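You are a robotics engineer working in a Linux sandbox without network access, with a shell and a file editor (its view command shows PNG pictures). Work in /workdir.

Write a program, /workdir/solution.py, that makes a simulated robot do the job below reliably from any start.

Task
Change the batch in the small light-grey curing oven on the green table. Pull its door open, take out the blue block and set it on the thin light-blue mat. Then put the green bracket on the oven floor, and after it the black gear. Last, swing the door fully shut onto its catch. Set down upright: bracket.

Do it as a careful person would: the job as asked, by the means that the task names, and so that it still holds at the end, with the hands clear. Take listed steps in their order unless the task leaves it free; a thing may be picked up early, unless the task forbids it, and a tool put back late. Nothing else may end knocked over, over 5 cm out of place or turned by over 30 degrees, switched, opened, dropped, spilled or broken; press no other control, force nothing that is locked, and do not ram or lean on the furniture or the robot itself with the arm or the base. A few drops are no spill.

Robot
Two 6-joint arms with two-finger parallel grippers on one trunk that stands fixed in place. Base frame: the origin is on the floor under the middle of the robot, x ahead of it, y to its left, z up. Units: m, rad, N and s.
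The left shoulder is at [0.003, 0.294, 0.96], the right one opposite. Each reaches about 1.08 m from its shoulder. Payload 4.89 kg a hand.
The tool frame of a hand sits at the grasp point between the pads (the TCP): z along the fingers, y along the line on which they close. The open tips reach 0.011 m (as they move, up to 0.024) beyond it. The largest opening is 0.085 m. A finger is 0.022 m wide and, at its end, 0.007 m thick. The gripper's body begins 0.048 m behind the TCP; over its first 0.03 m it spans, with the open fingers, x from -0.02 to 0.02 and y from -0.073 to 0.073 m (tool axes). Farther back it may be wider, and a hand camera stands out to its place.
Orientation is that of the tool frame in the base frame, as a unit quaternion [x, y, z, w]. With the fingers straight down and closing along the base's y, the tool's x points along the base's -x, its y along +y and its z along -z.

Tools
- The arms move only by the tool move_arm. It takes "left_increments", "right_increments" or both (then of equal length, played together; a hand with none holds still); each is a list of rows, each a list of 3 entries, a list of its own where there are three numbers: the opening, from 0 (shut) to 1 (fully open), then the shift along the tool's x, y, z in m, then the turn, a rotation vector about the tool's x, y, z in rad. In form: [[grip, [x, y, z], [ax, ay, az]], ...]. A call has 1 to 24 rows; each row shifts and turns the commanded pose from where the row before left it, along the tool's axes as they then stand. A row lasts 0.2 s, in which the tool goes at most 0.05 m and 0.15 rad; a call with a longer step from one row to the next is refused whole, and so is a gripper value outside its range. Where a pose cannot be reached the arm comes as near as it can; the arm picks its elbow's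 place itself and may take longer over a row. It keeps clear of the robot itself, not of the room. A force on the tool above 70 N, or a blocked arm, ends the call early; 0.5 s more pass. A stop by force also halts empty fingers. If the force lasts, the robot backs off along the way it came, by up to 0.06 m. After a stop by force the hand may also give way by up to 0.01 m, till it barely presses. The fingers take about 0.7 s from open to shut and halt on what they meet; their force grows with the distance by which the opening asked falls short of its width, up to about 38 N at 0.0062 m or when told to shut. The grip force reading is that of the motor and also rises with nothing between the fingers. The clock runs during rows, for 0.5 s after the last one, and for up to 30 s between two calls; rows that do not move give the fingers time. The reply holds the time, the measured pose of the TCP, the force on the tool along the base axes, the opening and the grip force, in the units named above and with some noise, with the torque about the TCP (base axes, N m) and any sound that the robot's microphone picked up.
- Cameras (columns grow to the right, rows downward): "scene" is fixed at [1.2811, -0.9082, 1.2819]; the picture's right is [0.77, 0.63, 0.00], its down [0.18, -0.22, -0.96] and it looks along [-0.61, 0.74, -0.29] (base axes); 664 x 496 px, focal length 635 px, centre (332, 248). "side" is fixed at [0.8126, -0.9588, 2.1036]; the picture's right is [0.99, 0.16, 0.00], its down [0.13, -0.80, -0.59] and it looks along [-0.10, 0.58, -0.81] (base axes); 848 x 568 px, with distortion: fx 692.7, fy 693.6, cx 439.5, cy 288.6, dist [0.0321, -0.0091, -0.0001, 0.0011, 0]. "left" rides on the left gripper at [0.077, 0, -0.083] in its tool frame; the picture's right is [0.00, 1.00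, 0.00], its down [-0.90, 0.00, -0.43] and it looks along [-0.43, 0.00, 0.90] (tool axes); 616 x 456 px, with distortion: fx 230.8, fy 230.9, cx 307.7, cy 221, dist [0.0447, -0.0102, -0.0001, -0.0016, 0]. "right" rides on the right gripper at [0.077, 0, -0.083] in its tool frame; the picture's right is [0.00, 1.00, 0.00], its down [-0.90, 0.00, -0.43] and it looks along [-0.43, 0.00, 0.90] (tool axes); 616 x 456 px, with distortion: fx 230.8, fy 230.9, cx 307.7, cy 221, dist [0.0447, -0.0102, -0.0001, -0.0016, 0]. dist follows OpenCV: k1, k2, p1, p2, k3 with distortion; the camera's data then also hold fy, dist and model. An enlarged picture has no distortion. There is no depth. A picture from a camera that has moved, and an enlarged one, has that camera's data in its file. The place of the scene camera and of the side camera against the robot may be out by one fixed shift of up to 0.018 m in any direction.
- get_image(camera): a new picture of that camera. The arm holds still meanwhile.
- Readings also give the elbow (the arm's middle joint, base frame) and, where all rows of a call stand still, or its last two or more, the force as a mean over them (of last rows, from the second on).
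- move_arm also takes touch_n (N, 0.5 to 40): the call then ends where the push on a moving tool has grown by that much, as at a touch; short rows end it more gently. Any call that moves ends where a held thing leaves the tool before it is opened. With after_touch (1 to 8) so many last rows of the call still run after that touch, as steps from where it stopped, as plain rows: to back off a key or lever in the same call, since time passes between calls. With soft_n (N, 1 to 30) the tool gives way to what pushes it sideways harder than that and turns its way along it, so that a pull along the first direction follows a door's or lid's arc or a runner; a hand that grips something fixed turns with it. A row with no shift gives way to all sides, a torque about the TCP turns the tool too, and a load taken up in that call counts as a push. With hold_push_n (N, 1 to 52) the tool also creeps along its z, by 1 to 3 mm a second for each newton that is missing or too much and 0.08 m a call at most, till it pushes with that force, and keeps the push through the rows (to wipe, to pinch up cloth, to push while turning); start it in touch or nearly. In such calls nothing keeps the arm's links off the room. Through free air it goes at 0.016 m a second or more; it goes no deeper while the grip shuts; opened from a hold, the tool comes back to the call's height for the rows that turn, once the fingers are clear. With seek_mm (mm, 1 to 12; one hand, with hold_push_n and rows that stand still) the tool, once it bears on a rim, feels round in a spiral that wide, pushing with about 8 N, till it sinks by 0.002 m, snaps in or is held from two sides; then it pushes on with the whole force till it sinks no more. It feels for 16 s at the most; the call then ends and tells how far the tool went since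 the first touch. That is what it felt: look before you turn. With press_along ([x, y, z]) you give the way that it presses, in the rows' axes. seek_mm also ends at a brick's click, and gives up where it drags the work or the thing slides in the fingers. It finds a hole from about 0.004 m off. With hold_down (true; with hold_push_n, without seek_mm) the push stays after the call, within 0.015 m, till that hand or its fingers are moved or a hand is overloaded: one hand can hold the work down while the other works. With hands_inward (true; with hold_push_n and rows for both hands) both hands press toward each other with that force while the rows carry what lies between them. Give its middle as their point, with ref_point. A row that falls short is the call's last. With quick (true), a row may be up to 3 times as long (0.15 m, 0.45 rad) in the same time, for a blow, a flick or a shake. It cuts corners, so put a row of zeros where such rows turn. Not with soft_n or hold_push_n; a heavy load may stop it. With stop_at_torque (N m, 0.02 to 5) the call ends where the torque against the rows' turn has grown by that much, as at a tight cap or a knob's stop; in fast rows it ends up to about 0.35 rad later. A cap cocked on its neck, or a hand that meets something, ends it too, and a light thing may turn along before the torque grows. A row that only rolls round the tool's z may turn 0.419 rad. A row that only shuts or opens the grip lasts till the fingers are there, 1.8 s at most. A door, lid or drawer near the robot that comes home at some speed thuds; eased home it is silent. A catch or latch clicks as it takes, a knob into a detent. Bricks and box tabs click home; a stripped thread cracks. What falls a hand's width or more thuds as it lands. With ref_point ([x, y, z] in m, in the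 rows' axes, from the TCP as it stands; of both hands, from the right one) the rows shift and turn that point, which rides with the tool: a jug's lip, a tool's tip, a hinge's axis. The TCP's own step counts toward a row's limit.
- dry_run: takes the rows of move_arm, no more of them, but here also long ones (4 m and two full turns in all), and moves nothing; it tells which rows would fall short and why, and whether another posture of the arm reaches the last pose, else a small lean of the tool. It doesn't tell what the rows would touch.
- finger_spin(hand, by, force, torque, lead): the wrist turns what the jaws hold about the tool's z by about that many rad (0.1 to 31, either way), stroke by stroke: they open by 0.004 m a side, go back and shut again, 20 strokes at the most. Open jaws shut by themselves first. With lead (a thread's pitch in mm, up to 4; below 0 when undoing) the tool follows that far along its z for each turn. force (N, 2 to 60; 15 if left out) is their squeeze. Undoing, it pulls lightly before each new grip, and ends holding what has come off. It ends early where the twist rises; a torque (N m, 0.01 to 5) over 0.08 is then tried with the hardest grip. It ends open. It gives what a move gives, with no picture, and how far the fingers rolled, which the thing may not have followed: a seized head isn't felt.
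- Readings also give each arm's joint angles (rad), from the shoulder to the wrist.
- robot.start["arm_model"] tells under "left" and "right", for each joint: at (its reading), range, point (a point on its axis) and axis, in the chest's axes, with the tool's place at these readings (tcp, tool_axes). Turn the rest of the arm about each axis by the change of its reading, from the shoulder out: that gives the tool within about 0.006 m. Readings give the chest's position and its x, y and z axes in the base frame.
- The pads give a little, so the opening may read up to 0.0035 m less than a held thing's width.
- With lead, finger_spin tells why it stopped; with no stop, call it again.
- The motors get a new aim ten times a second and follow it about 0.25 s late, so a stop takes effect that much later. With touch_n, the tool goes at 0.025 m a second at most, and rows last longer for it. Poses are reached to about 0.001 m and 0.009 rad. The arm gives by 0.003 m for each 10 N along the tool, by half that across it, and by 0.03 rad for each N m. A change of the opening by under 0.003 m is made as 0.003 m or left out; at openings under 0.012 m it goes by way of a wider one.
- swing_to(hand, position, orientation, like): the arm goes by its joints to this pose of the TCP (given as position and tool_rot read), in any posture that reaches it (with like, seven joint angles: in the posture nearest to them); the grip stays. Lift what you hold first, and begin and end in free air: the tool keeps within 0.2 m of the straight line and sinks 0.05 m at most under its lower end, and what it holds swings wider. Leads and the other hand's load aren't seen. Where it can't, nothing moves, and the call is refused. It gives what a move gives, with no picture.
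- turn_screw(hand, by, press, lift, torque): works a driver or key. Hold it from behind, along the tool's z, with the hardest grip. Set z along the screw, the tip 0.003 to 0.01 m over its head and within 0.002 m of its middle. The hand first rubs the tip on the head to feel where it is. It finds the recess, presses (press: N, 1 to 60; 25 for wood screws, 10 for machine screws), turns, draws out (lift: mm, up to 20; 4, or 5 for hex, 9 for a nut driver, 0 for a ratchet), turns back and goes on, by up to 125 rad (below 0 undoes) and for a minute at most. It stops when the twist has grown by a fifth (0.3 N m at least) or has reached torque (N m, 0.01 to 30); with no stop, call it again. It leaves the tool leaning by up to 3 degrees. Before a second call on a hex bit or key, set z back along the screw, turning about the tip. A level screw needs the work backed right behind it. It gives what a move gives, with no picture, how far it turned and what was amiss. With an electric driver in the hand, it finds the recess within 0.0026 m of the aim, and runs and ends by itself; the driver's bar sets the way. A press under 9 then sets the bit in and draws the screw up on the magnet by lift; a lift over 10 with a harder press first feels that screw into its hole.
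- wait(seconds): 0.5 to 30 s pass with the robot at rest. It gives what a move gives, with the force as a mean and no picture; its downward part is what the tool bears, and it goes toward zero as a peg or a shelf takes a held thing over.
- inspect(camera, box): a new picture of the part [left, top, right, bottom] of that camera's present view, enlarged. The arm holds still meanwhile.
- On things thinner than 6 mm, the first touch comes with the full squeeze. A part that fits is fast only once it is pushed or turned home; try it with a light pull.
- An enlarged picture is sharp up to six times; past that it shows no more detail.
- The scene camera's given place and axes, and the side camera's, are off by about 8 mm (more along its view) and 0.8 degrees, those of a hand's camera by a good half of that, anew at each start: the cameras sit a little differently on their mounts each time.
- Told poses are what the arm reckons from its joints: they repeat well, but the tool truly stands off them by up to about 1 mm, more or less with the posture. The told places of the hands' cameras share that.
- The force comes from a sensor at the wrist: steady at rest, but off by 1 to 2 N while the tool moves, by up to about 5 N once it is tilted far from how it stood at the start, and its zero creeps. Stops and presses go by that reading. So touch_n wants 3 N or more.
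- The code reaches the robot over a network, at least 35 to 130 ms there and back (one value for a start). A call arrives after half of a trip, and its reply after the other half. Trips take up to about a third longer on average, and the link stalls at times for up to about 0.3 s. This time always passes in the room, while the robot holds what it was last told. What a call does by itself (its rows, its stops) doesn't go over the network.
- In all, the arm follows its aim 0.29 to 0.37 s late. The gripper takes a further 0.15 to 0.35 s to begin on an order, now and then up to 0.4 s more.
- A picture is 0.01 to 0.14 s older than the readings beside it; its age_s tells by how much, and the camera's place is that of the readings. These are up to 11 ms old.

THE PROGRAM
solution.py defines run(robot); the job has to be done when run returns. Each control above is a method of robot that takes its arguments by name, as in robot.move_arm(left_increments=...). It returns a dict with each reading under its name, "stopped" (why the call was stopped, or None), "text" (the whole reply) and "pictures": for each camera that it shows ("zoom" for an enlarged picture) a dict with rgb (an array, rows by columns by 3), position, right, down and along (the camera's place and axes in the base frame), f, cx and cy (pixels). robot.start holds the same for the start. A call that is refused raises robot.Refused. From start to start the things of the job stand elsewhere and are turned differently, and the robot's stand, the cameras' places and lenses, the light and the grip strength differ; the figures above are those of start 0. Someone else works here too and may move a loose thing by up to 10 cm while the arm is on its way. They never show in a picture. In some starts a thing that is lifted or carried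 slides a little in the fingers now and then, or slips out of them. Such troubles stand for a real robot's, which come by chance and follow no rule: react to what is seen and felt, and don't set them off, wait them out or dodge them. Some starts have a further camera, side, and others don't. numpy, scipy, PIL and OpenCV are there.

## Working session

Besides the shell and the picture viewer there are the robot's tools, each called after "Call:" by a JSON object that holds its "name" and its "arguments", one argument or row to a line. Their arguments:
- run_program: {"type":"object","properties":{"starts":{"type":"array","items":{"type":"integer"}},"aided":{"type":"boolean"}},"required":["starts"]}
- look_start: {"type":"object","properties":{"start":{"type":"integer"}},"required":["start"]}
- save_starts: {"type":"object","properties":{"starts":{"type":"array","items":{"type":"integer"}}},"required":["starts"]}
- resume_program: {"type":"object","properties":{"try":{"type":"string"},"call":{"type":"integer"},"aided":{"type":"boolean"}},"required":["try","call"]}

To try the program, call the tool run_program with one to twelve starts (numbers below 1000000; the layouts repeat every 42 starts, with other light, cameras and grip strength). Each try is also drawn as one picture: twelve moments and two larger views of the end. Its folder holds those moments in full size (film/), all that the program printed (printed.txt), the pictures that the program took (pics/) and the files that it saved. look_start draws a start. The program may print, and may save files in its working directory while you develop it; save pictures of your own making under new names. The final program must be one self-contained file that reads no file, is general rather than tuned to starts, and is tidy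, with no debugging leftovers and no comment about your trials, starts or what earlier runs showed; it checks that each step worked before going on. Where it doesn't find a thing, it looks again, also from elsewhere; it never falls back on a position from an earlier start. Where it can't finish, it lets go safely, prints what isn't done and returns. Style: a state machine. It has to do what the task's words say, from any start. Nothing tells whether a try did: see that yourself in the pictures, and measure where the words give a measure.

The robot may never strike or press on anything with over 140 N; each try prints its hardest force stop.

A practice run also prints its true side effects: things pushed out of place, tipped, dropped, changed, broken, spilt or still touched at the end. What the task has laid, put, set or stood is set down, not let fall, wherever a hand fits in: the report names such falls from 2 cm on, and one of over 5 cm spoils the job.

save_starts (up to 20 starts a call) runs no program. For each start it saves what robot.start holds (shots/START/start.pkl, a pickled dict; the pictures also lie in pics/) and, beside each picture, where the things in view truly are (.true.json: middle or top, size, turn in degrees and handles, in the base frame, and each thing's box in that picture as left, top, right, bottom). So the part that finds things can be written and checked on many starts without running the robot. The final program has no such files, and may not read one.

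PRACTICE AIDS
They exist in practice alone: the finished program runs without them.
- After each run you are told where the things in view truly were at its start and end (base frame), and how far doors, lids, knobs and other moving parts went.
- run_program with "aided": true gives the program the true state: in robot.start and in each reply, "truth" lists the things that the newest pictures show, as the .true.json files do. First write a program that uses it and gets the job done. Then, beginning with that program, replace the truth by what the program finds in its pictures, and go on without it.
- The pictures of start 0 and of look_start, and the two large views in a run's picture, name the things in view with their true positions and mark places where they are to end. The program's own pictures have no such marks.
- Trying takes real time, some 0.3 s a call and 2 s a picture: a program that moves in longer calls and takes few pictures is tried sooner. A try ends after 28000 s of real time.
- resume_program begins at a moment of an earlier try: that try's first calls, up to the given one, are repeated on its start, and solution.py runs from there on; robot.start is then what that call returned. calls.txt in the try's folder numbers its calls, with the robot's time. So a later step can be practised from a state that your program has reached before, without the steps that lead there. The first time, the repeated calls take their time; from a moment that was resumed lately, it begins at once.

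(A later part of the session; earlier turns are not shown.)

```bash
cd /workdir; cat src/g_sight.py dev/exp6.py dev/dbg.py dev/build.sh
```

```text
# ---------------------------------------------------------------------------
# Seeing the loose things, the mat and the clutter
# ---------------------------------------------------------------------------

def in_sight(room, view, points):
    """Which points of the oven's frame the view can show."""
    return (sample(view.unblocked(), view, apply(room.oven, points)) > 0.5) & ~shielded(room.local(view.T)[:3, 3], points, view.door)


def tones(view):
    """Brightness, and the logarithms of red and of blue over green, with the grain smoothed out."""
    rgb = cv2.GaussianBlur(view.rgb.astype(np.float32), (0, 0), 1.0 if view.f[0] < 300 else 2.0) + 1.0
    return np.dstack([rgb.max(-1), np.log(rgb[..., 0] / rgb[..., 1]), np.log(rgb[..., 2] / rgb[..., 1])])


def table_tone(room, views):
    """The table's usual brightness and tint in the views of one camera."""
    points = np.array(list(itertools.product(np.arange(0.42, 0.8, 0.01), np.arange(-0.3, -0.1, 0.01), [TABLE_Z])))
    return np.median(np.vstack([sample(tones(view), view, apply(room.oven, points))[in_sight(room, view, points)]
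                                for view in views]), 0)


def likeness(room, view, name):
    """How much each pixel looks like the named thing, from 0 to 1."""
    tone = tones(view)
    light, red, blue = tone[..., 0] / room.tone[0], tone[..., 1] - room.tone[1], tone[..., 2] - room.tone[2]
    if name == "block":
        return ramp(blue - 0.5 * red, 0.36, 0.56)
    if name == "bracket":
        return ramp(-red, 0.2, 0.4) * ramp(-blue, 0.0, 0.2)
    if name == "gear":
        return ramp(light, 0.55, 0.35) * ramp(np.hypot(red, blue - 0.1), 0.55, 0.35)
    mat = ramp(blue - red, 0.05, 0.11) * ramp(np.hypot(red + 0.08, blue - 0.16), 0.24, 0.18) * ramp(light, 0.45, 0.6) * (red < 0.02)
    if name == "mat":
        return np.maximum(mat, cv2.blur(view.rgb.min(-1), (3, 3)) > 245)
    table = ramp(np.abs(red), 0.09, 0.05) * ramp(np.abs(blue), 0.14, 0.09) * ramp(light, 0.25, 0.4)
    return np.maximum(mat, table * (1 - 0.6 * ramp(tone[..., 0], 235, 250)))


def from_above(room, view, image, z):
    """The image laid out on the table's cells at height z; NaN where the view can't show them."""
    points = np.insert(Clutter.cells(), 2, z, -1)
    return np.where(in_sight(room, view, points), sample(image.astype(np.float32), view, apply(room.oven, points)), np.nan)


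def mat_votes(room, views, z):
    votes = np.array([from_above(room, view, likeness(room, view, "mat"), z) - 0.5 for view in views])
    return (np.nansum(votes, 0) / np.maximum(np.isfinite(votes).sum(0), 1)).astype(np.float32)


def find_mat(room, views):
    """The mat's pose, or None."""
    votes = mat_votes(room, views, MAT_Z)
    square = np.stack(np.meshgrid(*[np.arange(-25, 26) * Clutter.CELL] * 2, indexing="ij"), -1)
    best = (0.0, None)
    for yaw in np.radians(np.arange(0, 180, 2)):
        shape = ramp((MAT_HALF - np.abs(square @ rot_z(yaw)[:2, :2])).min(-1), -0.005, 0.005)
        score = cv2.filter2D(votes, -1, (shape / shape.sum()).astype(np.float32), borderType=cv2.BORDER_CONSTANT)
        i, j = np.unravel_index(score.argmax(), score.shape)
        best = max(best, (score[i, j], flat_pose(Clutter.X[i], Clutter.Y[j], MAT_Z, yaw)), key=lambda fit: fit[0])
    return room.oven @ best[1] if best[0] > 0.2 else None


def find_clutter(room, views):
    """What else stands on the table: each cell is filled up to where the views see past it onto bare ground."""
    cells = np.insert(Clutter.cells(), 2, MAT_Z, -1)
    grounds = [cv2.erode(likeness(room, view, "ground"), np.ones((3, 3))) for view in views]
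    filled, heights = np.ones(cells.shape[:2], bool), np.zeros(cells.shape[:2])
    for z in TABLE_Z + np.arange(0.004, 0.25, Clutter.CELL):
        filled &= np.nansum([from_above(room, view, ground, z) for view, ground in zip(views, grounds)], 0) < 0.7
        heights += filled * Clutter.CELL
    x, y, _ = np.moveaxis(cells, -1, 0)
    heights = np.where(y < 0.05, np.minimum(heights, 0.11), heights) * ((y > -0.305) & (x > np.where(y > -0.005, 0.415, 0.0)))
    inside = room.mat_margin(apply(room.oven, cells))
    heights = np.where(inside > -0.015, 0.017 * (inside > 0.015) * (mat_votes(room, views, MAT_Z + 0.004) < 0.1), heights)
    apart = np.min([thing.obstacle().distance(apply(room.oven, cells)) for thing in (room.bracket, room.gear)], 0)
    heights[apart < 0.014] = 0
    heights[(apart < 0.06) & ~ndimage.binary_opening(heights > 0, np.ones((4, 4)))] = 0
    return Clutter(room.oven, heights)


class Patch:
    """The part of a view round a thing: 1 where it shows the thing's colour, -1 where not, 0 where it's blocked."""

    def __init__(self, view, evidence, centre):
        self.view = view
        pixels = view.project(centre + np.array(list(itertools.product((-0.09, 0.09), (-0.09, 0.09), (0.0, 0.06)))))
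        self.corner, far = np.clip([pixels.min(0), pixels.max(0)], -20, view.size + 20)
        self.scale = 200 / max((far - self.corner).max(), 1)
        size = np.maximum((far - self.corner) * self.scale, 1).astype(int).tolist()
        self.values = cv2.warpAffine(evidence, self.scale * np.column_stack([np.eye(2), -self.corner]), size)
        depth = max((centre - view.T[:3, 3]) @ view.T[:3, 2], 0.1)
        self.pixel = depth / (view.f[0] * self.scale)
        self.weight = self.pixel ** 2 / depth

    def outline(self, thing, T):
        mask = np.zeros(self.values.shape, np.uint8)
        pixels = ((self.view.project(apply(T, thing.corners)) - self.corner) * self.scale * 8).round().astype(np.int32)
        for part in np.split(pixels, len(thing.parts)):
            cv2.fillConvexPoly(mask, cv2.convexHull(part), 1, shift=3)
        return mask

    def score(self, thing, T):
        return self.weight * cv2.sumElems(cv2.copyTo(self.values, self.outline(thing, T)))[0]

    def match(self, thing, T):
        """The share of the thing's outline that its colour fills, less that of a rim round it; None if too little shows."""
        inner = self.outline(thing, T)
        distance = cv2.distanceTransform(1 - inner, cv2.DIST_L2, 3) * self.pixel
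        shown = self.values != 0
        if (inner * shown).sum() * self.pixel ** 2 < 0.0009:
            return None
        rim = (distance > 0.004) & (distance < 0.016) & shown
        return float((self.values[(inner > 0) & shown] > 0).mean() - (self.values[rim] > 0).sum() / max(rim.sum(), 1))


def climb(score, x, steps):
    """The nearest top of a score, by trying steps along each axis and halving them."""
    x, top = np.array(x, float), score(x)
    for size in (1, 0.5, 0.25, 0.125):
        moves = np.vstack([np.diag(steps), -np.diag(steps)]) * size
        moves = moves[moves.any(1)]
        for _ in range(12):
            before = top
            for move in moves:
                value = score(x + move)
                if value > top:
                    x, top = x + move, value
            if top == before:
                break
    return top, x


def evidence_of(room, view, thing, in_oven):
    shown = view.unblocked()
    if thing is room.gear and not in_oven:
        edge = np.array(list(itertools.product(*np.linspace(OVEN_LO + (0, 0, 0.035), OVEN_HI, 8).T)))
        pixels = view.project(apply(room.oven, edge))
        pixels = pixels[view.inside(pixels, -400)]
        if len(pixels):
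            cv2.fillConvexPoly(shown, cv2.convexHull(pixels.round().astype(np.int32)), 0.0)
    return ((2 * likeness(room, view, thing.name) - 0.999) * shown).astype(np.float32)


def find_thing(room, views, thing, in_oven, near=None):
    """The pose of an upright thing in the oven or on the table and how well it matches the views, or None."""
    z = FLOOR_Z if in_oven else TABLE_Z
    evidence = [evidence_of(room, view, thing, in_oven) for view in views]
    votes = np.array([from_above(room, view, image, z + rise) for view, image in zip(views, evidence) for rise in (0.005, 0.02)])
    votes = np.nansum(votes + 1, 0) / (np.isfinite(votes).sum(0) + 1)
    votes = ndimage.gaussian_filter(votes, 1.5) - 0.8 * ndimage.gaussian_filter(votes, 4)
    x, y = np.moveaxis(Clutter.cells(), -1, 0)
    region = (x > 0.03) & (x < 0.29) & (y > 0.02) & (y < 0.35) if in_oven else (y > -0.39) & (y < np.where(x > 0.41, 0.2, 0.01))
    if near is not None:
        region &= np.linalg.norm(Clutter.cells() - room.local(near)[:2, 3], axis=-1) < 0.14
    votes *= region
    peaks = np.argwhere((votes == ndimage.maximum_filter(votes, 5)) & (votes > max(0.05, 0.4 * votes.max())))
    found = []
    for i, j in peaks[np.argsort(-votes[tuple(peaks.T)])[:4]]:
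        centre = apply(room.oven, (x[i, j], y[i, j], z))
        patches = [Patch(view, image, centre) for view, image in zip(views, evidence)
                   if in_sight(room, view, np.array([[x[i, j], y[i, j], z + 0.02]]))[0]]

        def score(p):
            return sum(patch.score(thing, flat_pose(p[0], p[1], z, p[2])) for patch in patches)

        steps = (0.006, 0.006, 0.0 if thing.is_round else 0.16)
        _, p = max((climb(score, (*centre[:2], yaw), steps) for yaw in thing.yaws), key=lambda fit: fit[0])
        T = flat_pose(p[0], p[1], z if in_oven else room.level(np.append(p[:2], z)), p[2])
        matches = sorted(m for m in (patch.match(thing, T) for patch in patches) if m is not None)
        if matches:
            found.append((T, float(np.mean(matches[len(matches) // 2 - (len(matches) == 2):]))))
    return max(found, key=lambda fit: fit[1], default=None)
SURVEY = [((0.12, -0.30, 1.30), (0.27, -0.02, 1.02)), ((0.20, -0.20, 1.36), (0.18, -0.17, 0.9)), ((0.45, -0.38, 1.28), (0.42, -0.05, 0.95)),
          ((0.72, -0.22, 1.28), (0.45, -0.05, 0.95)), ((0.52, -0.06, 1.26), (0.54, 0.0, 0.9))]


def run(robot):
    hands = [Hand(robot, s) for s in ("left", "right")]
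    replies = []
    def view_of(reply, key, camera, tag):
        v = View(reply["pictures"][key], camera)
        v.in_front = [h.balls(0.003) for h in hands]
        debug_view(v, reply, tag)
        replies.append(reply)
        return v
    V = [view_of(robot.start, c, c, "start") for c in robot.start["pictures"]]
    oven, mounts, n = best_oven(V, oven_guesses(V))
    debug_oven(robot, oven, "first")
    room = Room(oven)
    h, o = sorted(hands, key=lambda h: np.linalg.norm(h.arm.base - apply(oven, (0.16, -0.65, 0.96))))
    P, Q = Planner(room, h, o), Planner(room, o, h)
    m = truth_of(robot.start, "repair mat")
    h.arm.spare([Boxes(flat_pose(*m["centre"][:2], 0, rad(m["yaw"])), [((-.125, -.2, .88), (.125, .2, .91))])], h.joints()[0])
    o.travel(Q.route(Q.parking(), 0.05))
    def look(eye, target, gap, tag):
        q = P.viewpoint(np.array(eye), np.array(target), gap)
        if q is None:
            note("no view", eye); return []
        h.travel(P.route(q, gap)); h.rest()
        return [view_of(robot.get_image(camera=h.side), h.side, h.side, tag)]
    S = sum((look(e, t, 0.045, "survey") for e, t in SURVEY), [])
    fixed = [view_of(robot.get_image(camera=c), c, c, "fixed") for c in ("scene", "side") if c in robot.start["pictures"]]
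    oven, mounts, n = best_oven(S, [oven])
    debug_oven(robot, oven, "survey")
    note(int(n), mounts[h.side].round(4))
    room.oven = oven
    cells = Clutter.cells()
    room.clutter = Clutter(oven, np.where(cells[..., 1] > 0.05, 0.25, 0.07) * (cells[..., 0] > 0.36))
    for name in ("freshly painted bracket", "greasy gear"):
        t = next((truth_of(r, name) for r in replies if truth_of(r, name)), None)
        if t:
            p = apply(np.linalg.inv(oven), t["centre"])
            look(p + (0, -0.06, 0.26), p, 0.03, "close")
    sw = P.swing(0.0, np.radians([100, 92]))
    note("swing", round(sw.score, 3))
    h.travel(P.route(h.arm.inverse(backed(sw.holds[0], 0.07))[0][0]))
    h.grip(HANDLE_OPENING); h.line(sw.holds[0], step=0.02); h.grip(0)
    for part in (sw.holds[1:4], sw.holds[4:7], sw.holds[7:11], sw.holds[11:]):
        h.follow(part)
    room.door = sw.angles[-1]
    h.grip(HANDLE_OPENING); h.line(backed(h.aim, 0.07)); h.grip(0.0)
    def zoom(v, tag):
        px = v.project(apply(oven, list(itertools.product((0.02, 0.3), (0.02, 0.35), (0.94, 0.97)))))
        box = np.clip([px.min(0) - 8, px.max(0) + 8], 0, v.size).astype(int).ravel().tolist()
        try:
            view_of(robot.inspect(camera=v.camera, box=box), "zoom", v.camera, tag)
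        except robot.Refused as e:
            note(e)
    for v in fixed:
        view_of(robot.get_image(camera=v.camera), v.camera, v.camera, "open fixed")
    for eye in ((0.16, -0.22, 1.14), (0.22, -0.08, 1.10)):
        for v in look(eye, (0.16, 0.17, 0.94), 0.02, "inside"):
            zoom(v, "inside zoom")
import time as _time, pickle as _pickle
_LOG = []
_OUT = open("moves.txt", "w") if __name__ != "_all" else None


def note(*a):
    print(*a)
    if _OUT:
        print(*a, file=_OUT, flush=True)


def debug_move(hand, n, options):
    r = hand.reading
    g = pose_gap(hand.aim, hand.measured())
    snd = [l[:110] for l in r["text"].split("\n") if not l.startswith(("left_", "right_", "chest", "clock", "left joints", "right joints", "stopped", "stops so"))]
    print(f"  [{hand.robot._n}] t={r['clock']:.1f} {hand.side[0]} n={n} {list(options) or ''} off={g[0]*1000:.1f}mm/{g[1]:.3f} F={hand.force().round(1)} w={hand.width():.4f} gf={hand.read('grasp_force')} {(r['stopped'] or '')[:110]} {snd or ''}", file=_OUT, flush=True)


def truth_of(reply, name):
    for t in reply.get("truth", []):
        if t["name"] == name:
            return t


def true_oven(start):
    d = truth_of(start, "curing oven door")
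    c, p = np.array(d["centre"]), np.array(d["pivot"])
    a = math.degrees(math.atan2(c[1] - p[1], c[0] - p[0])) + d["now"]
    return flat_pose(p[0], p[1], 0, rad(round((a - 3.5) / 45) * 45))


def debug_view(view, reply, tag):
    d = dict(view.__dict__)
    d["rgb"] = cv2.imencode(".png", view.rgb)[1].tobytes()
    with open("views.pkl", "ab") as f:
        _pickle.dump((tag, d, reply.get("truth", [])), f)


def debug_oven(robot, oven, what):
    if "truth" in robot.start:
        D = np.linalg.inv(true_oven(robot.start)) @ oven
        note(what, "oven error", ((apply(D, (0.2, 0.02, 0))[:2] - (0.2, 0.02)) * 1000).round(1), round(math.degrees(yaw_of(D)), 2))
#!/bin/bash
# build.sh [exp file] : dev build
cd /workdir
if [ -n "$1" ]; then cat $(ls src/*.py) dev/dbg.py $1 > solution.py; else cat src/*.py dev/dbg.py > solution.py; fi
python3 -m py_compile solution.py
```

```bash
cd /workdir; cat src/h_plans.py
```

```text
# ---------------------------------------------------------------------------
# Choosing how to move
# ---------------------------------------------------------------------------

Move = collections.namedtuple("Move", "score grasp way_in carry way_out")
Swing = collections.namedtuple("Swing", "score holds angles")
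Shove = collections.namedtuple("Shove", "score way_in stroke way_out end presses")
HANDLE_OPENING, MOST_TWIST, FAIR_SCORE = 0.05, rad(60), 0.009


def score_of(plan):
    return plan.score if plan else -1.0


def first_good(plans):
    """The first plan that keeps well clear, else the best of them, else None."""
    best = None
    for plan in plans:
        best = max(best, plan, key=score_of)
        if score_of(best) > GOOD_GAP - 0.004:
            break
    return best


class Planner:
    """Tries ways of doing each step on the model of the room and picks one that keeps well clear."""

    def __init__(self, room, hand, other):
        self.room, self.hand, self.other, self.arm = room, hand, other, hand.arm

    def space(self, opening, without=None, extra=()):
        return Space(self.arm, self.room.obstacles(without) + [Balls(*self.other.balls(0.03)), *extra], opening)

    def route(self, goal, margin=0.03):
        """A way through joint space from the present aim to a posture."""
        start = self.arm.inverse(self.hand.aim)[0][0]
        start += 2 * np.pi * np.round((self.hand.joints() - start) / (2 * np.pi))
        space = self.space(self.hand.opening)
        for gap in (margin, 0.5 * margin):
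            way = space.route(start, goal, gap)
            if way is not None:
                return way
        raise Trouble("there is no free way for the arm")

    def parking(self):
        """A posture of this arm, near the present one, that leaves the oven and the table to the other arm."""
        ends = apply(self.room.oven, [(-0.2, -0.25, 1.2), (0.0, 0.0, 1.2), (0.4, 0.0, 1.2), (0.8, -0.2, 1.2)])
        lanes = np.vstack([np.linspace(self.other.arm.base + 0.3 * UP, end, 8) for end in ends])
        busy = [Balls(lanes, np.zeros(len(lanes)))]
        q = np.array([(turn, lean, bend, lean + bend, np.pi / 2, 0.0)
                      for turn in np.arange(-0.9, 0.7, 0.15) for lean, bend in ((-0.3, 1.4), (-0.55, 1.55))])
        apart = Space(self.arm, busy, MAX_OPENING)
        links = self.arm.balls(q, apart.tool)[1:]
        room_left = np.min([gap_to(busy, middles, radii, 1) for middles, radii in links], 0)
        score = np.minimum(room_left, 0.3) - 0.03 * np.abs(q - self.hand.joints())[:, :3].sum(1)
        return q[np.argmax(score - (self.space(MAX_OPENING).gaps(q) < 0.04))]

    def viewpoint(self, eye, target, gap):
        """A posture with the hand's camera near `eye` and turned to `target` (both in the oven's frame), or None."""
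        tilt = Rotation.from_rotvec((0, rad(8), 0)).as_matrix()
        for spread in (0.05, 0.11):
            poses, costs = [], []
            for shift in spread * np.array(list(itertools.product((0, -1, 1, -2, 2), (0, -1, 1, 2), (0, 0.8)))):
                at = eye + shift
                if shielded(at, target + 0.01 * UP, self.room.door):
                    continue
                x, y, z = target - at
                for spin in np.radians(np.arange(0, 360, 30)):
                    R = tool_axes(math.atan2(y, x), math.atan2(-z, math.hypot(x, y)), spin) @ tilt
                    poses.append(self.room.oven @ pose(R, at - R @ HAND_CAMERA))
                    costs.append(6 * np.linalg.norm(shift) - 0.5 * abs(R[0, 1]))
            q, _ = self.arm.inverse(np.array(poses))
            gaps = self.space(self.hand.opening).rate(np.array(poses))
            if (gaps >= gap).any():
                costs = np.array(costs) + 0.12 * np.abs(q - self.hand.joints()).sum(1) - 10 * np.minimum(gaps, gap + 0.02)
                return q[np.argmin(np.where(gaps >= gap, costs, np.inf))]
        return None

    def swing(self, start, ends):
        """How to hold the handle while the door goes from one angle to the first of `ends` that suits."""
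        room, best = self.room, None
        standing = room.fixtures() + [thing.obstacle() for thing in room.things if thing.T is not None] + [Balls(*self.other.balls(0.03))]
        styles = np.radians(list(itertools.product(range(-30, 31, 10), range(-40, 51, 10), (45, 35, 22), (180, 0))))
        costs = 0.004 * np.abs(styles[:, 0]) + 0.002 * np.abs(styles[:, 1] - styles[:, 0])

        def hold(style, angle):
            heading = np.pi / 2 + style[0] + (style[1] - style[0]) * angle / rad(100)
            return backed(door_pose(room.oven, angle) @ pose(tool_axes(heading, *style[2:]), HANDLE), 0.008)

        for end in ends:
            scores, last = np.full(len(styles), GOOD_GAP + 0.01), None
            for angle, back in [(start, 0.07), *((a, 0.0) for a in np.linspace(start, end, 8)), (end, 0.07)]:
                poses = np.array([backed(hold(style, angle), back) for style in styles])
                door = Boxes(door_pose(room.oven, angle), door_boxes(False), True)
                q, _ = self.arm.inverse(poses)
                scores = np.minimum(scores, Space(self.arm, standing + [door], HANDLE_OPENING).rate(poses))
                if last is not None:
                    scores[np.abs(q - last).max(1) > 1.2] = -1
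                last = q
            k = int(np.argmax(scores - costs))
            if best is None or scores[k] > best.score + 0.004:
                slow = np.radians(np.arange(0.5, 5, 0.5))
                angles = np.concatenate([[min(start, end)], min(start, end) + slow[slow < abs(end - start)],
                                         np.arange(min(start, end) + rad(5), max(start, end) - rad(1), rad(4)), [max(start, end)]])
                angles = angles if end > start else angles[::-1]
                best = Swing(scores[k], np.array([hold(styles[k], angle) for angle in angles]), angles)
            if best.score >= GOOD_GAP:
                break
        if best.score < LEAST_GAP:
            raise Trouble("the arm can't follow the door's handle")
        return best

    def way_off(self, T, space):
        """The corners of the clearest way from a tool pose at a thing out into free air, and its gap."""
        ways = [[T, backed(T, 0.1)], [T, backed(T, 0.03), shifted(backed(T, 0.03), 0.07 * UP)], [T, shifted(T, 0.09 * UP)]]
        outward, behind = -self.room.oven[:3, 1], -T[:3, 2] * (1, 1, 0)
        behind /= np.linalg.norm(behind)
        if self.room.in_oven(T):
            ways, depth = [[T, backed(T, 0.2)]], self.room.local(T)[1, 3] + 0.07
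            for rise, mix in itertools.product((0.012, 0.03), (0.0, 0.5, 1.0)):
                direction, clear = mix * outward + (1 - mix) * behind, shifted(T, rise * (UP + behind))
                if direction @ outward > 0.5:
                    ways.append([T, clear, shifted(clear, (depth - rise) * direction / (direction @ outward))])
        gaps = [min(space.rate_way(through(way)), GOOD_GAP + 0.005) for way in ways]
        return ways[int(np.argmax(gaps))], max(gaps)

    def carries(self, start, goal):
        """Ways for a thing from one resting pose to another, low ones first, each as its corners."""
        room = self.room

        def leaving(T):
            if not room.in_oven(T):
                return [[T, shifted(T, 0.014 * UP)]]
            lifted = shifted(T, 0.009 * UP)
            depth = room.local(T)[1, 3] + 0.055
            return [[T, lifted, shifted(lifted, depth * room.oven[:3, :3] @ (drift, -1, 0))] for drift in (0, 0.3, -0.3)]

        for rise, first, last in itertools.product((0, 0.035, 0.075, 0.13), leaving(start), leaving(goal)):
            level = min(first[-1][2, 3], last[-1][2, 3]) + rise
            over = [shifted(T, (level - T[2, 3]) * UP) for T in (first[-1], last[-1])]
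            corners = first + over + last[::-1]
            yield [T for T, after in zip(corners, corners[1:] + [None]) if after is None or max(pose_gap(T, after)) > 1e-4]

    def load_gaps(self, thing, poses):
        points = thing.skin @ poses[:, :3, :3].transpose(0, 2, 1) + poses[:, None, :3, 3]
        return gap_to(self.room.obstacles(thing), points, 0.0, len(thing.skin))

    def move(self, thing, start, goals, goal_costs, enough=GOOD_GAP - 0.004):
        """The best way to take the thing at `start` and set it down at one of the goals, or None."""
        goal_scores = np.minimum(self.load_gaps(thing, shifted(goals, 0.01 * UP)), GOOD_GAP) - goal_costs
        goals, goal_costs, goal_scores = (a[goal_scores > LEAST_GAP] for a in (goals, goal_costs, goal_scores))
        picks = np.array([start @ grasp.hold for grasp in thing.grasps])
        scores = np.zeros(len(picks))
        for opening in {grasp.opening for grasp in thing.grasps}:
            these = [grasp.opening == opening for grasp in thing.grasps]
            scores[these] = self.space(opening, thing, [thing.obstacle(start, True)]).rate(picks[these])
        costs = np.array([grasp.cost for grasp in thing.grasps])
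        best, bar = None, 0.0
        for k in np.argsort(costs - np.minimum(scores, GOOD_GAP + 0.1 * (scores - GOOD_GAP))):
            if scores[k] < LEAST_GAP or min(scores[k], GOOD_GAP) - costs[k] <= bar:
                continue
            move = self.move_by(thing, thing.grasps[k], start, goals, goal_scores, goal_costs, bar)
            if move:
                best, bar = move, move.score
                if bar >= enough:
                    break
        return best

    def move_by(self, thing, grasp, start, goals, goal_scores, goal_costs, bar):
        """The best move with this grasp, if it scores above `bar`."""
        bar += grasp.cost
        pick, places = start @ grasp.hold, goals @ grasp.hold
        around = self.space(grasp.opening, thing, [thing.obstacle(start, True)])
        way_in, gap_in = self.way_off(pick, around)
        if gap_in < max(bar, LEAST_GAP):
            return None
        q, reachable = self.arm.inverse(places)
        turn = np.abs(q - self.arm.inverse(pick)[0])[:, [0, 4, 5]]
        inward = places[:, :3, 2] @ self.room.oven[:3, 1] > 0.5 * np.hypot(places[:, 0, 2], places[:, 1, 2])
        usable = np.flatnonzero(reachable & (turn[:, 2] < 3.0) & (goal_scores > bar) & (inward | (goals[:, 2, 3] < FLOOR_Z - 0.005)))
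        if not len(usable):
            return None
        gaps = self.space(grasp.opening, thing).gaps(q[usable])
        scores = np.minimum(np.minimum(gaps, GOOD_GAP) - goal_costs[usable], goal_scores[usable])
        order = np.argsort(0.0004 * turn[usable].sum(1) - scores - 0.03 * np.minimum(gaps, 0.04))
        holding, best = self.space(grasp.width, thing), None
        for j in [j for j in order if gaps[j] >= LEAST_GAP][:6]:
            goal, cost = goals[usable[j]], goal_costs[usable[j]]
            if min(scores[j], gap_in - cost) <= bar:
                continue
            around = self.space(grasp.opening, thing, [thing.obstacle(goal, True)])
            way_out, gap_out = self.way_off(goal @ grasp.hold, around)
            limit = min(gap_in, gap_out, scores[j] + cost)
            for corners in self.carries(start, goal):
                if limit < LEAST_GAP or limit - cost <= bar + 0.001 * (best is not None):
                    break
                gap = min(limit, holding.rate_way(through(corners, 0.03, 0.2) @ grasp.hold),
                          self.load_gaps(thing, through(corners[1:-1], 0.02, 0.2)).min())
                if gap >= LEAST_GAP and gap - cost > bar + 0.001 * (best is not None):
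                    bar = gap - cost
                    best = Move(bar - grasp.cost, grasp, way_in[::-1], corners, way_out)
        return best

    def spots(self, xs, ys, z):
        """Resting poses on a grid of the oven's frame, turned every way."""
        return self.room.oven @ np.array([flat_pose(x, y, z, yaw) for x in xs for y in ys for yaw in np.radians(range(0, 360, 15))])

    def mat_goals(self):
        """Where the block lies wholly on the mat, the nearer its middle the better."""
        room = self.room
        x, y, _ = room.local(room.mat)[:3, 3]
        goals = self.spots(x + np.arange(-4, 5) * 0.025, y + np.arange(-2, 5) * 0.025, MAT_Z)
        places = goals[:, :3, 3]
        fits = (room.mat_margin(places) > 0.074) & (np.abs(room.local(goals)[:, 1, 3] + 0.16) < 0.085)
        return goals[fits], 0.03 * np.linalg.norm(places[fits] - room.mat[:3, 3], axis=1)

    def oven_goals(self, thing):
        """Where a thing stands well inside the oven; the bracket leaves a front corner to the gear."""
        room = self.room
        goals = self.spots(np.arange(0.082, 0.24, 0.025), np.arange(0.075, 0.21, 0.02), FLOOR_Z)
        local = room.local(goals)
        outline = (thing.skin @ local[:, :3, :3].transpose(0, 2, 1) + local[:, None, :3, 3])[..., :2]
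        inside = np.minimum(outline - (0.04, 0.044), (0.275, 0.28) - outline).min((1, 2))
        costs = np.maximum(0.01 - inside, 0) * 0.15
        if thing is room.bracket:
            lanes = np.array([(0.115, 0.0), (0.157, 0.0), (0.2, 0.0)])
            beside = outline[:, :, None] - lanes
            beside[..., 1] = np.maximum(beside[..., 1] - 0.075, 0) * 1.4
            costs += np.maximum(0.08 - np.linalg.norm(beside, axis=-1).min(1).max(1), 0) * 0.6
        return goals[inside >= 0], costs[inside >= 0]

    def table_goals(self, thing):
        """Free places on the bare table, out of the door's way."""
        room = self.room
        goals = self.spots(np.arange(0.3, 0.66, 0.04), np.arange(-0.25, -0.12, 0.04), TABLE_Z)
        fits = [room.door_gap(thing, T) > 0.03 and room.mat_margin(T[:3, 3]) < -0.04 for T in goals]
        goals = goals[fits]
        crowded = np.maximum(0.05 - self.load_gaps(thing, shifted(goals, 0.03 * UP)), 0)
        return goals, 0.1 * crowded + 0.01 * np.abs(room.local(goals)[:, 0, 3] - 0.35)

    def shove(self, stations, touch, poise):
        """The best way for the shut fingertips to take the block along the stations, or None.

        The fingertips act at `touch` and come and go by `poise`, both in the block's frame.
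        """
        block, heading = self.room.block, yaw_of(self.room.oven)
        styles = np.radians(list(itertools.product(range(50, 141, 5), (21, 24, 28, 33, 39, 46), (0, 180))))
        holds = np.array([tip_pose(rot_z(heading + turn) @ (-0.008 * math.sin(pitch), 0, 0), heading + turn, pitch, roll)
                          for turn, pitch, roll in styles])
        gaps = np.full(len(styles), GOOD_GAP + 0.01)
        checked = stations[np.linspace(0, len(stations) - 1, 4).round().astype(int)]
        spaces = [self.space(0.0, block, [block.obstacle(T, True)]) for T in checked]
        for T, space in zip(checked, spaces):
            alive = gaps >= LEAST_GAP
            gaps[alive] = np.minimum(gaps[alive], space.rate(shifted(holds[alive], apply(T, poise))))
        best = None
        for j in np.argsort(0.002 * np.abs(styles[:, 1] - rad(33)) - gaps)[:5]:
            if gaps[j] < LEAST_GAP or best and best.score >= min(gaps[j], GOOD_GAP):
                continue
            (way_in, gap_in), (way_out, gap_out) = (
                self.way_off(shifted(holds[j], apply(checked[k], poise)), spaces[k]) for k in (0, -1))
            score = min(gaps[j], gap_in, gap_out, GOOD_GAP)
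            if score >= LEAST_GAP and (best is None or score > best.score):
                stroke = [shifted(holds[j], apply(T, touch)) for T in stations]
                best = Shove(score, way_in[::-1], stroke, way_out, stations[-1], touch[2] > 0.02)
        return best

    def drag(self, start, goal):
        """Draws the block along the oven's floor with the fingertips pressed on its top."""
        stations = through([start, goal], 0.008)
        if len(stations) < 4 or self.load_gaps(self.room.block, shifted(stations[-1:], 0.01 * UP))[0] < 0.012:
            return None
        near = np.sign((self.arm.base - start[:3, 3]) @ start[:3, :3])
        return first_good(self.shove(stations, (x * near[0], y * near[1], 0.025), (x * near[0], y * near[1], 0.033))
                          for x, y in ((0.012, 0), (0.028, 0.008), (0.028, -0.008), (0, 0.01), (-0.02, 0.006)))

    def twist(self, start, turn):
        """Turns the block by pushing a long side near one end; it pivots about a point beyond the other end."""

        def by(end):
            pivot, side = pose(None, (-0.08 * end, 0, 0)), -end * np.sign(turn)
            stations = np.array([start @ pivot @ pose(rot_z(angle)) @ np.linalg.inv(pivot)
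                                 for angle in np.linspace(0, turn, 2 + int(abs(turn) / 0.05))])
            walls = self.load_gaps(self.room.block, shifted(stations, 0.01 * UP))
            if walls.min() < min(0.012, walls[0]) or self.room.local(stations)[:, 1, 3].min() < 0.055:
                return None
            return self.shove(stations, (0.033 * end, 0.034 * side, 0.005), (0.033 * end, 0.048 * side, 0.005))

        return first_good(by(end) for end in (1, -1))

    def handiness(self, poses):
        """For each pose of the block in the oven, the gap that its best grasp leaves."""
        block = self.room.block
        picks = poses[:, None] @ np.array([grasp.hold for grasp in block.grasps if grasp.cost < 0.002])
        inward = picks[..., :3, 2] @ self.room.oven[:3, 1] > 0.4
        gaps = np.full(inward.shape, -1.0)
        gaps[inward] = self.space(block.grasps[0].opening, block).rate(picks[inward])
        return np.minimum(gaps.max(1), GOOD_GAP + 0.01)

    def arrangement(self):
        """The next shove toward a pose from which the block can be taken out, or None."""
        room, start = self.room, self.room.block.T
        yaw = yaw_of(room.local(start))

        def places(yaw):
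            return room.oven @ np.array([flat_pose(x, y, FLOOR_Z, yaw) for x in np.arange(0.1, 0.23, 0.03) for y in (0.07, 0.1, 0.135)])

        there = places(yaw)
        far = np.linalg.norm(there[:, :3, 3] - start[:3, 3], axis=1)
        handy = self.handiness(there)
        drag = first_good(self.drag(start, there[k]) for k in np.argsort(0.01 * far - handy)[:4]
                          if handy[k] > 0.016 and score_of(self.move(room.block, there[k], *self.mat_goals())) > FAIR_SCORE + 0.002)
        if drag:
            return drag
        yaws = np.radians(np.arange(45, 146, 10))
        turns = wrap(2 * (yaws - yaw)) / 2
        choice = ndimage.uniform_filter1d([np.sort(self.handiness(places(aim)))[-3:].mean() for aim in yaws], 3)
        turn = np.clip(turns[np.argmax(choice - 0.004 * np.abs(turns) - (np.abs(turns) < rad(8)))], -MOST_TWIST, MOST_TWIST)
        for part in (1.0, 0.6, 0.35):
            twist = self.twist(start, part * turn)
            if score_of(twist) > 0.012:
                return twist
            scores = np.array([score_of(self.twist(T, part * turn)) for T in there])
            drag = first_good(self.drag(start, there[k]) for k in np.argsort(0.01 * far - scores)[:6]
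                              if scores[k] > max(score_of(twist) + 0.003, 0))
            if drag or twist:
                return drag or twist
        return None
```

```bash
cd /workdir; cat dev/lib.py dev/t15.py dev/t19.py dev/layouts.py dev/ed.py; ls runs | tail -30; ls runs/014_start42 runs/014_start42/pics | head -50
```

```text
import sys,glob,pickle,json,os,importlib
sys.path.insert(0,'/workdir/dev')
src=''.join(open(f).read() for f in sorted(glob.glob('/workdir/src/*.py')))
open('/workdir/dev/_all.py','w').write(src)
from _all import *
import _all as S
from summ import truth
from summ2 import frame
from mont import mont
def start(s): return pickle.load(open(f'/workdir/shots/{s}/start.pkl','rb'))
def oven_true(s):
    p,a=frame(truth(s)); return flat_pose(p[0],p[1],0,a)
def load_view(png,cam=None):
    d=json.load(open(png[:-4]+'.json')); d['rgb']=cv2.imread(png)[:,:,::-1]
    return View(d,cam or png[:-4].split('_')[-1])
def joints(st,side): return np.delete(np.array(st[side+'_joint angles']),2)
def canvas(v,k=2): return cv2.resize(v.rgb[:,:,::-1],None,fx=k,fy=k,interpolation=cv2.INTER_CUBIC)
def dline(im,v,a,b,col=(0,0,255),k=2):
    p=v.project(np.linspace(a,b,20)); p=p[v.inside(p,-300)]
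    if len(p)>1: cv2.polylines(im,[np.round(((p+.5)*k-.5)*16).astype(np.int32)],False,col,1,cv2.LINE_AA,4)
def dbox(im,v,T,lo,hi,col=(0,0,255),k=2):
    import itertools
    C=np.array(list(itertools.product(*zip(lo,hi))));W=apply(T,C)
    for i in range(8):
        for j in range(i):
            if bin(i^j).count('1')==1: dline(im,v,W[i],W[j],col,k)
def dballs(im,v,C,r,col=(0,255,0),k=2):
    p=v.project(C); d=(C-v.T[:3,3])@v.T[:3,2]
    m=np.zeros(im.shape[:2],np.uint8)
    for a,b,c in zip(p,r,d):
        if c>0.05 and v.inside(a,-200): cv2.circle(m,tuple(np.round((a+.5)*k-.5).astype(int).tolist()),int(round(b*v.f[0]/c*k)),255,-1)
    cs,_=cv2.findContours(m,cv2.RETR_LIST,cv2.CHAIN_APPROX_NONE); cv2.drawContours(im,cs,-1,col,1)
def ortho(v,O,axis,val,ra,rb,res=0.001,gamma=1,grid=0.02):
    a=np.arange(ra[0],ra[1],res);b=np.arange(rb[1],rb[0],-res);A,B=np.meshgrid(a,b)
    P=np.insert(np.stack([A,B],-1),axis,val,axis=-1);p=v.project(apply(O,P)).astype(np.float32)
    im=cv2.remap(v.rgb[:,:,::-1],p[...,0],p[...,1],cv2.INTER_CUBIC);im=(255*(im/255.)**gamma).astype(np.uint8)
    o=im.copy()
    for x in np.arange(np.ceil(ra[0]/grid)*grid,ra[1],grid):
        i=int(round((x-ra[0])/res));cv2.line(o,(i,0),(i,len(b)),(0,0,255),1);cv2.putText(im,'%.2f'%x,(i+2,len(b)-5),0,.4,(0,0,255),1)
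    for y in np.arange(np.ceil(rb[0]/grid)*grid,rb[1],grid):
        i=int(round((rb[1]-y)/res));cv2.line(o,(0,i),(len(a),i),(0,0,255),1);cv2.putText(im,'%.2f'%y,(2,i-2),0,.4,(0,0,255),1)
    return cv2.addWeighted(im,.7,o,.3,0)

def robot_balls(st,reading,camera):
    out=[]
    for side in('left','right'):
        a=Arm(side,st);w=reading[side+'_grip_width']
        parts=a.balls(joints(reading,side),np.vstack([hand_balls(w),finger_balls(w)]))
        out+=[(m[0],r+0.003) for m,r in parts]
    return out
def start_views(s):
    st=start(s);V=[View(p,c) for c,p in st['pictures'].items()]
    for v in V: v.in_front=robot_balls(st,st,v.camera)
    return V
def oven_err(O,s):
    D=np.linalg.inv(oven_true(s))@O
    return np.r_[(apply(D,(0.2,0.02,0))[:2]-(0.2,0.02))*1000,np.degrees(yaw_of(D))].round(1)
ALL=sorted(int(x) for x in os.listdir('/workdir/shots'))
def run_views(d):
    out=[]
    with open(f'/workdir/runs/{d}/views.pkl','rb') as f:
        while True:
            try: tag,dd,tr=pickle.load(f)
            except EOFError: break
            v=View.__new__(View);v.__dict__.update(dd);v.door=dd.get('door',0 if tag in('survey','close','start','fixed') else rad(99));v.rgb=cv2.imdecode(np.frombuffer(dd['rgb'],np.uint8),1);v.tag=tag;v.truth={t['name']:t for t in tr};out.append(v)
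    return out
def run_start(d): return int(d.split('start')[1])
def run_oven(d): return oven_true(run_start(d)%42)
def RUNS(): return sorted(os.path.basename(os.path.dirname(f)) for f in glob.glob('/workdir/runs/*/views.pkl') if '012_start7' not in f)
TN={'block':'powder-coated block','bracket':'freshly painted bracket','gear':'greasy gear','mat':'repair mat','strap':'strap buckle','wood':'wooden box corner'}
def tpose(t,name=None): return flat_pose(t['centre'][0],t['centre'][1],t['foot_top_z'][0],rad(t['yaw']))
def all_truth(V):
    T={}
    for v in V[::-1]: T.update(v.truth)
    return T
from t13 import *
from fake import *
def prepare(d):
    V,T,Sv,room=load(d)
    _,h,o=setup(run_start(d)%42)
    Sv=Sv+[v for v in V if v.tag=='close']
    room.mat=find_mat(room,Sv)
    for th in(room.bracket,room.gear): th.T=find_thing(room,Sv,th,False)[0]
    room.clutter=find_clutter(room,Sv)
    h.arm.spare(room.table_top(),h.joints()[0])
    put(o,Planner(room,o,h).parking())
    room.door=rad(103);room.block.T=tpose(T[TN['block']])
    return room,Planner(room,h,o)
def loc(room,T):
    L=room.local(T);return f'({L[0,3]:.2f},{L[1,3]:.2f},{math.degrees(yaw_of(L)):.0f})'
def show(room,m):
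    if m is None: return 'NONE'
    g=m.carry[-1]@m.grasp.hold;z=room.local(g)[:3,2]
    return f"{m.score*1000:.0f}mm p{math.degrees(math.asin(-z[2])):.0f}{'u' if g[2,0]<0 else ''} h{math.degrees(math.atan2(z[1],z[0])):.0f} z{max(T[2,3] for T in m.carry):.3f} {loc(room,m.carry[-1])}"
def play(room,P,o):
    t=time.time();b=room.block;o+=' '+loc(room,b.T)
    for k in range(6):
        m=P.move(b,b.T,*P.mat_goals())
        if m and m.score>0.009: break
        sh=P.arrangement()
        if not sh: o+=' stuck';break
        b.T=sh.end;o+=f" {'D' if sh.presses else 'T'}{sh.score*1000:.0f}{loc(room,b.T)}"
    o+=f' => {show(room,m)} {time.time()-t:.0f}s'
    b.T=m.carry[-1] if m else None
    for th in(room.bracket,room.gear):
        t=time.time();m=P.move(th,th.T,*P.oven_goals(th));o+=f' | {th.name[:2]} {show(room,m)} {time.time()-t:.0f}s'
        if m is None or m.score<.008:
            m2=P.move(th,th.T,*P.table_goals(th));o+=f' stage {show(room,m2)}'
            if m2: th.T=m2.carry[-1];m=P.move(th,th.T,*P.oven_goals(th));o+=f' then {show(room,m)}'
        if m: th.T=m.carry[-1]
    print(o,flush=True)
if __name__=='__main__':
  ims=[]
  for d in (sys.argv[1:] or RUNS()):
    room,P=prepare(d)
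    ims.append(cv2.resize(cv2.applyColorMap(np.clip(room.clutter.heights.T[::-1]*1700,0,255).astype(np.uint8),cv2.COLORMAP_TURBO),(330,240),interpolation=0))
    play(room,P,d[9:])
  mont(ims,'m1.png',4,330,RUNS())
def why(space,T):
    q,ok=space.arm.inverse(T)
    if not ok[0]: return 'IK'+''.join(f' q{i}={q[0,i]:.2f}' for i in range(6) if not space.arm.low[i]<=q[0,i]<=space.arm.high[i])
    parts=space.arm.balls(q,space.tool)[1:];best=(9,'')
    names=['walls','floor','body','clutter','door']
    for k,ob in enumerate(space.obstacles):
        for nm,(m,r) in zip(('upper','fore','wrist','tool'),parts):
            g=ob.distance(m)[0]-r
            if ob.touchable: g=np.r_[g[:-space.tips]+ob.leeway,g[-space.tips:]*5] if nm=='tool' else g+ob.leeway
            i=int(g.argmin())
            if g[i]<best[0]: best=(g[i],f"{names[k] if k<5 else 'other' if isinstance(ob,Balls) else 'self' if ob.touchable else 'thing'}/{nm}"+(str((apply(np.linalg.inv(T),m[0,i])*1000).round().astype(int).tolist()).replace(' ','') if nm=='tool' else ''))
    g=space.gaps(q)[0]
    return f'{g*1000:.0f}:'+(best[1] if best[0]<g+1e-4 else 'own')
def gname(g):
    z=g.hold[:3,2];return f"h{math.degrees(math.atan2(z[1],z[0])):.0f}p{math.degrees(math.asin(-z[2])):.0f}{'u' if g.hold[2,0]<0 else ''}"
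from t15 import *
from layouts import room_of
for l in (map(int,sys.argv[1:]) if sys.argv[1:] else range(42)):
    room,P=room_of(l,103);play(room,P,f'{l}{P.hand.side[0]}')
from lib import *
NAMES={'block':'powder-coated block','bracket':'freshly painted bracket','gear':'greasy gear','mat':'repair mat','strap':'strap buckle'}
def layout(l):
    "true poses in the oven frame (x,y,yaw deg)"
    out={}
    for s in ALL:
        if s%42!=l: continue
        T=truth(s);O=oven_true(s)
        for n,t in T.items():
            if 'yaw' not in t or 'centre' not in t or n in out: continue
            p=apply(np.linalg.inv(O),t['centre'])
            out[n]=(round(float(p[0]),3),round(float(p[1]),3),round(float(wrap(rad(t['yaw'])-yaw_of(O))*180/np.pi)),t['size'],t['foot_top_z'])
    return out
from fake import *
EXTRA={1:'014_start43',21:'014_start63',38:'014_start80'}
def room_of(l,door=99):
    room,h,o=setup(l);L=layout(l)
    def P_(n,z): x,y,a=L[n][:3];return room.oven@flat_pose(x,y,z,rad(a))
    room.block.T=tpose(all_truth(run_views(EXTRA[l]))[TN['block']]) if l in EXTRA else P_(TN['block'],FLOOR_Z)
    room.bracket.T=P_(TN['bracket'],TABLE_Z);room.gear.T=P_(TN['gear'],TABLE_Z);room.mat=P_(TN['mat'],MAT_Z)
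    cells=np.insert(Clutter.cells(),2,.9,-1);H=np.zeros(cells.shape[:2])
    def box(T,a,b,z):
        p=apply(np.linalg.inv(T),cells);H[(abs(p[...,0])<a)&(abs(p[...,1])<b)]=z
    I=lambda x,y:flat_pose(x,y,0,0)
    box(I(.78,-.065),.07,.026,.06);box(I(.61,.2),.035,.075,.06);box(I(.61,.22),.025,.05,.2);box(I(.87,.2),.04,.075,.2);box(I(.96,-.07),.06,.07,.11)
    if TN['wood'] in L: box(I(*L[TN['wood']][:2]),.062,.046,.09)
    if TN['strap'] in L: x,y,a=L[TN['strap']][:3];box(flat_pose(x,y,0,rad(a)),.063,.011,.017)
    room.clutter=Clutter(room.oven,H);room.door=rad(door)
    h.arm.spare(room.table_top(),h.joints()[0]);put(o,Planner(room,o,h).parking())
    return room,Planner(room,h,o)
def sub(p,a,b,n=1):
    p='/workdir/src/'+p if '/' not in p else p
    s=open(p).read()
    assert a in s,(p,a)
    open(p,'w').write(s.replace(a,b) if n==0 else s.replace(a,b,n))
def cut(p,a,b,new):
    p='/workdir/src/'+p if '/' not in p else p
    s=open(p).read();i=s.index(a);j=s.index(b,i) if b else len(s)
    open(p,'w').write(s[:i]+new+s[j:])
004_start2
005_start2
006_start2
007_start2
010_start2
011_start2
012_start16
012_start19
012_start26
012_start7
013_start7
014_start42
014_start43
014_start44
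014_start49
014_start50
014_start55
014_start63
014_start64
014_start73
014_start74
014_start76
014_start80
runs/014_start42:
calls.txt
film
film.png
fit.pkl
moves.txt
pics
printed.txt
solution.py
views.pkl

runs/014_start42/pics:
000_left.json
000_left.png
000_right.json
000_right.png
000_scene.json
000_scene.png
005_right.json
005_right.png
008_right.json
008_right.png
012_right.json
012_right.png
016_right.json
016_right.png
019_right.json
019_right.png
020_scene.json
020_scene.png
023_right.json
023_right.png
027_right.json
027_right.png
043_scene.json
043_scene.png
047_right.json
047_right.png
048_zoom.json
048_zoom.png
051_right.json
051_right.png
052_zoom.json
052_zoom.png
```

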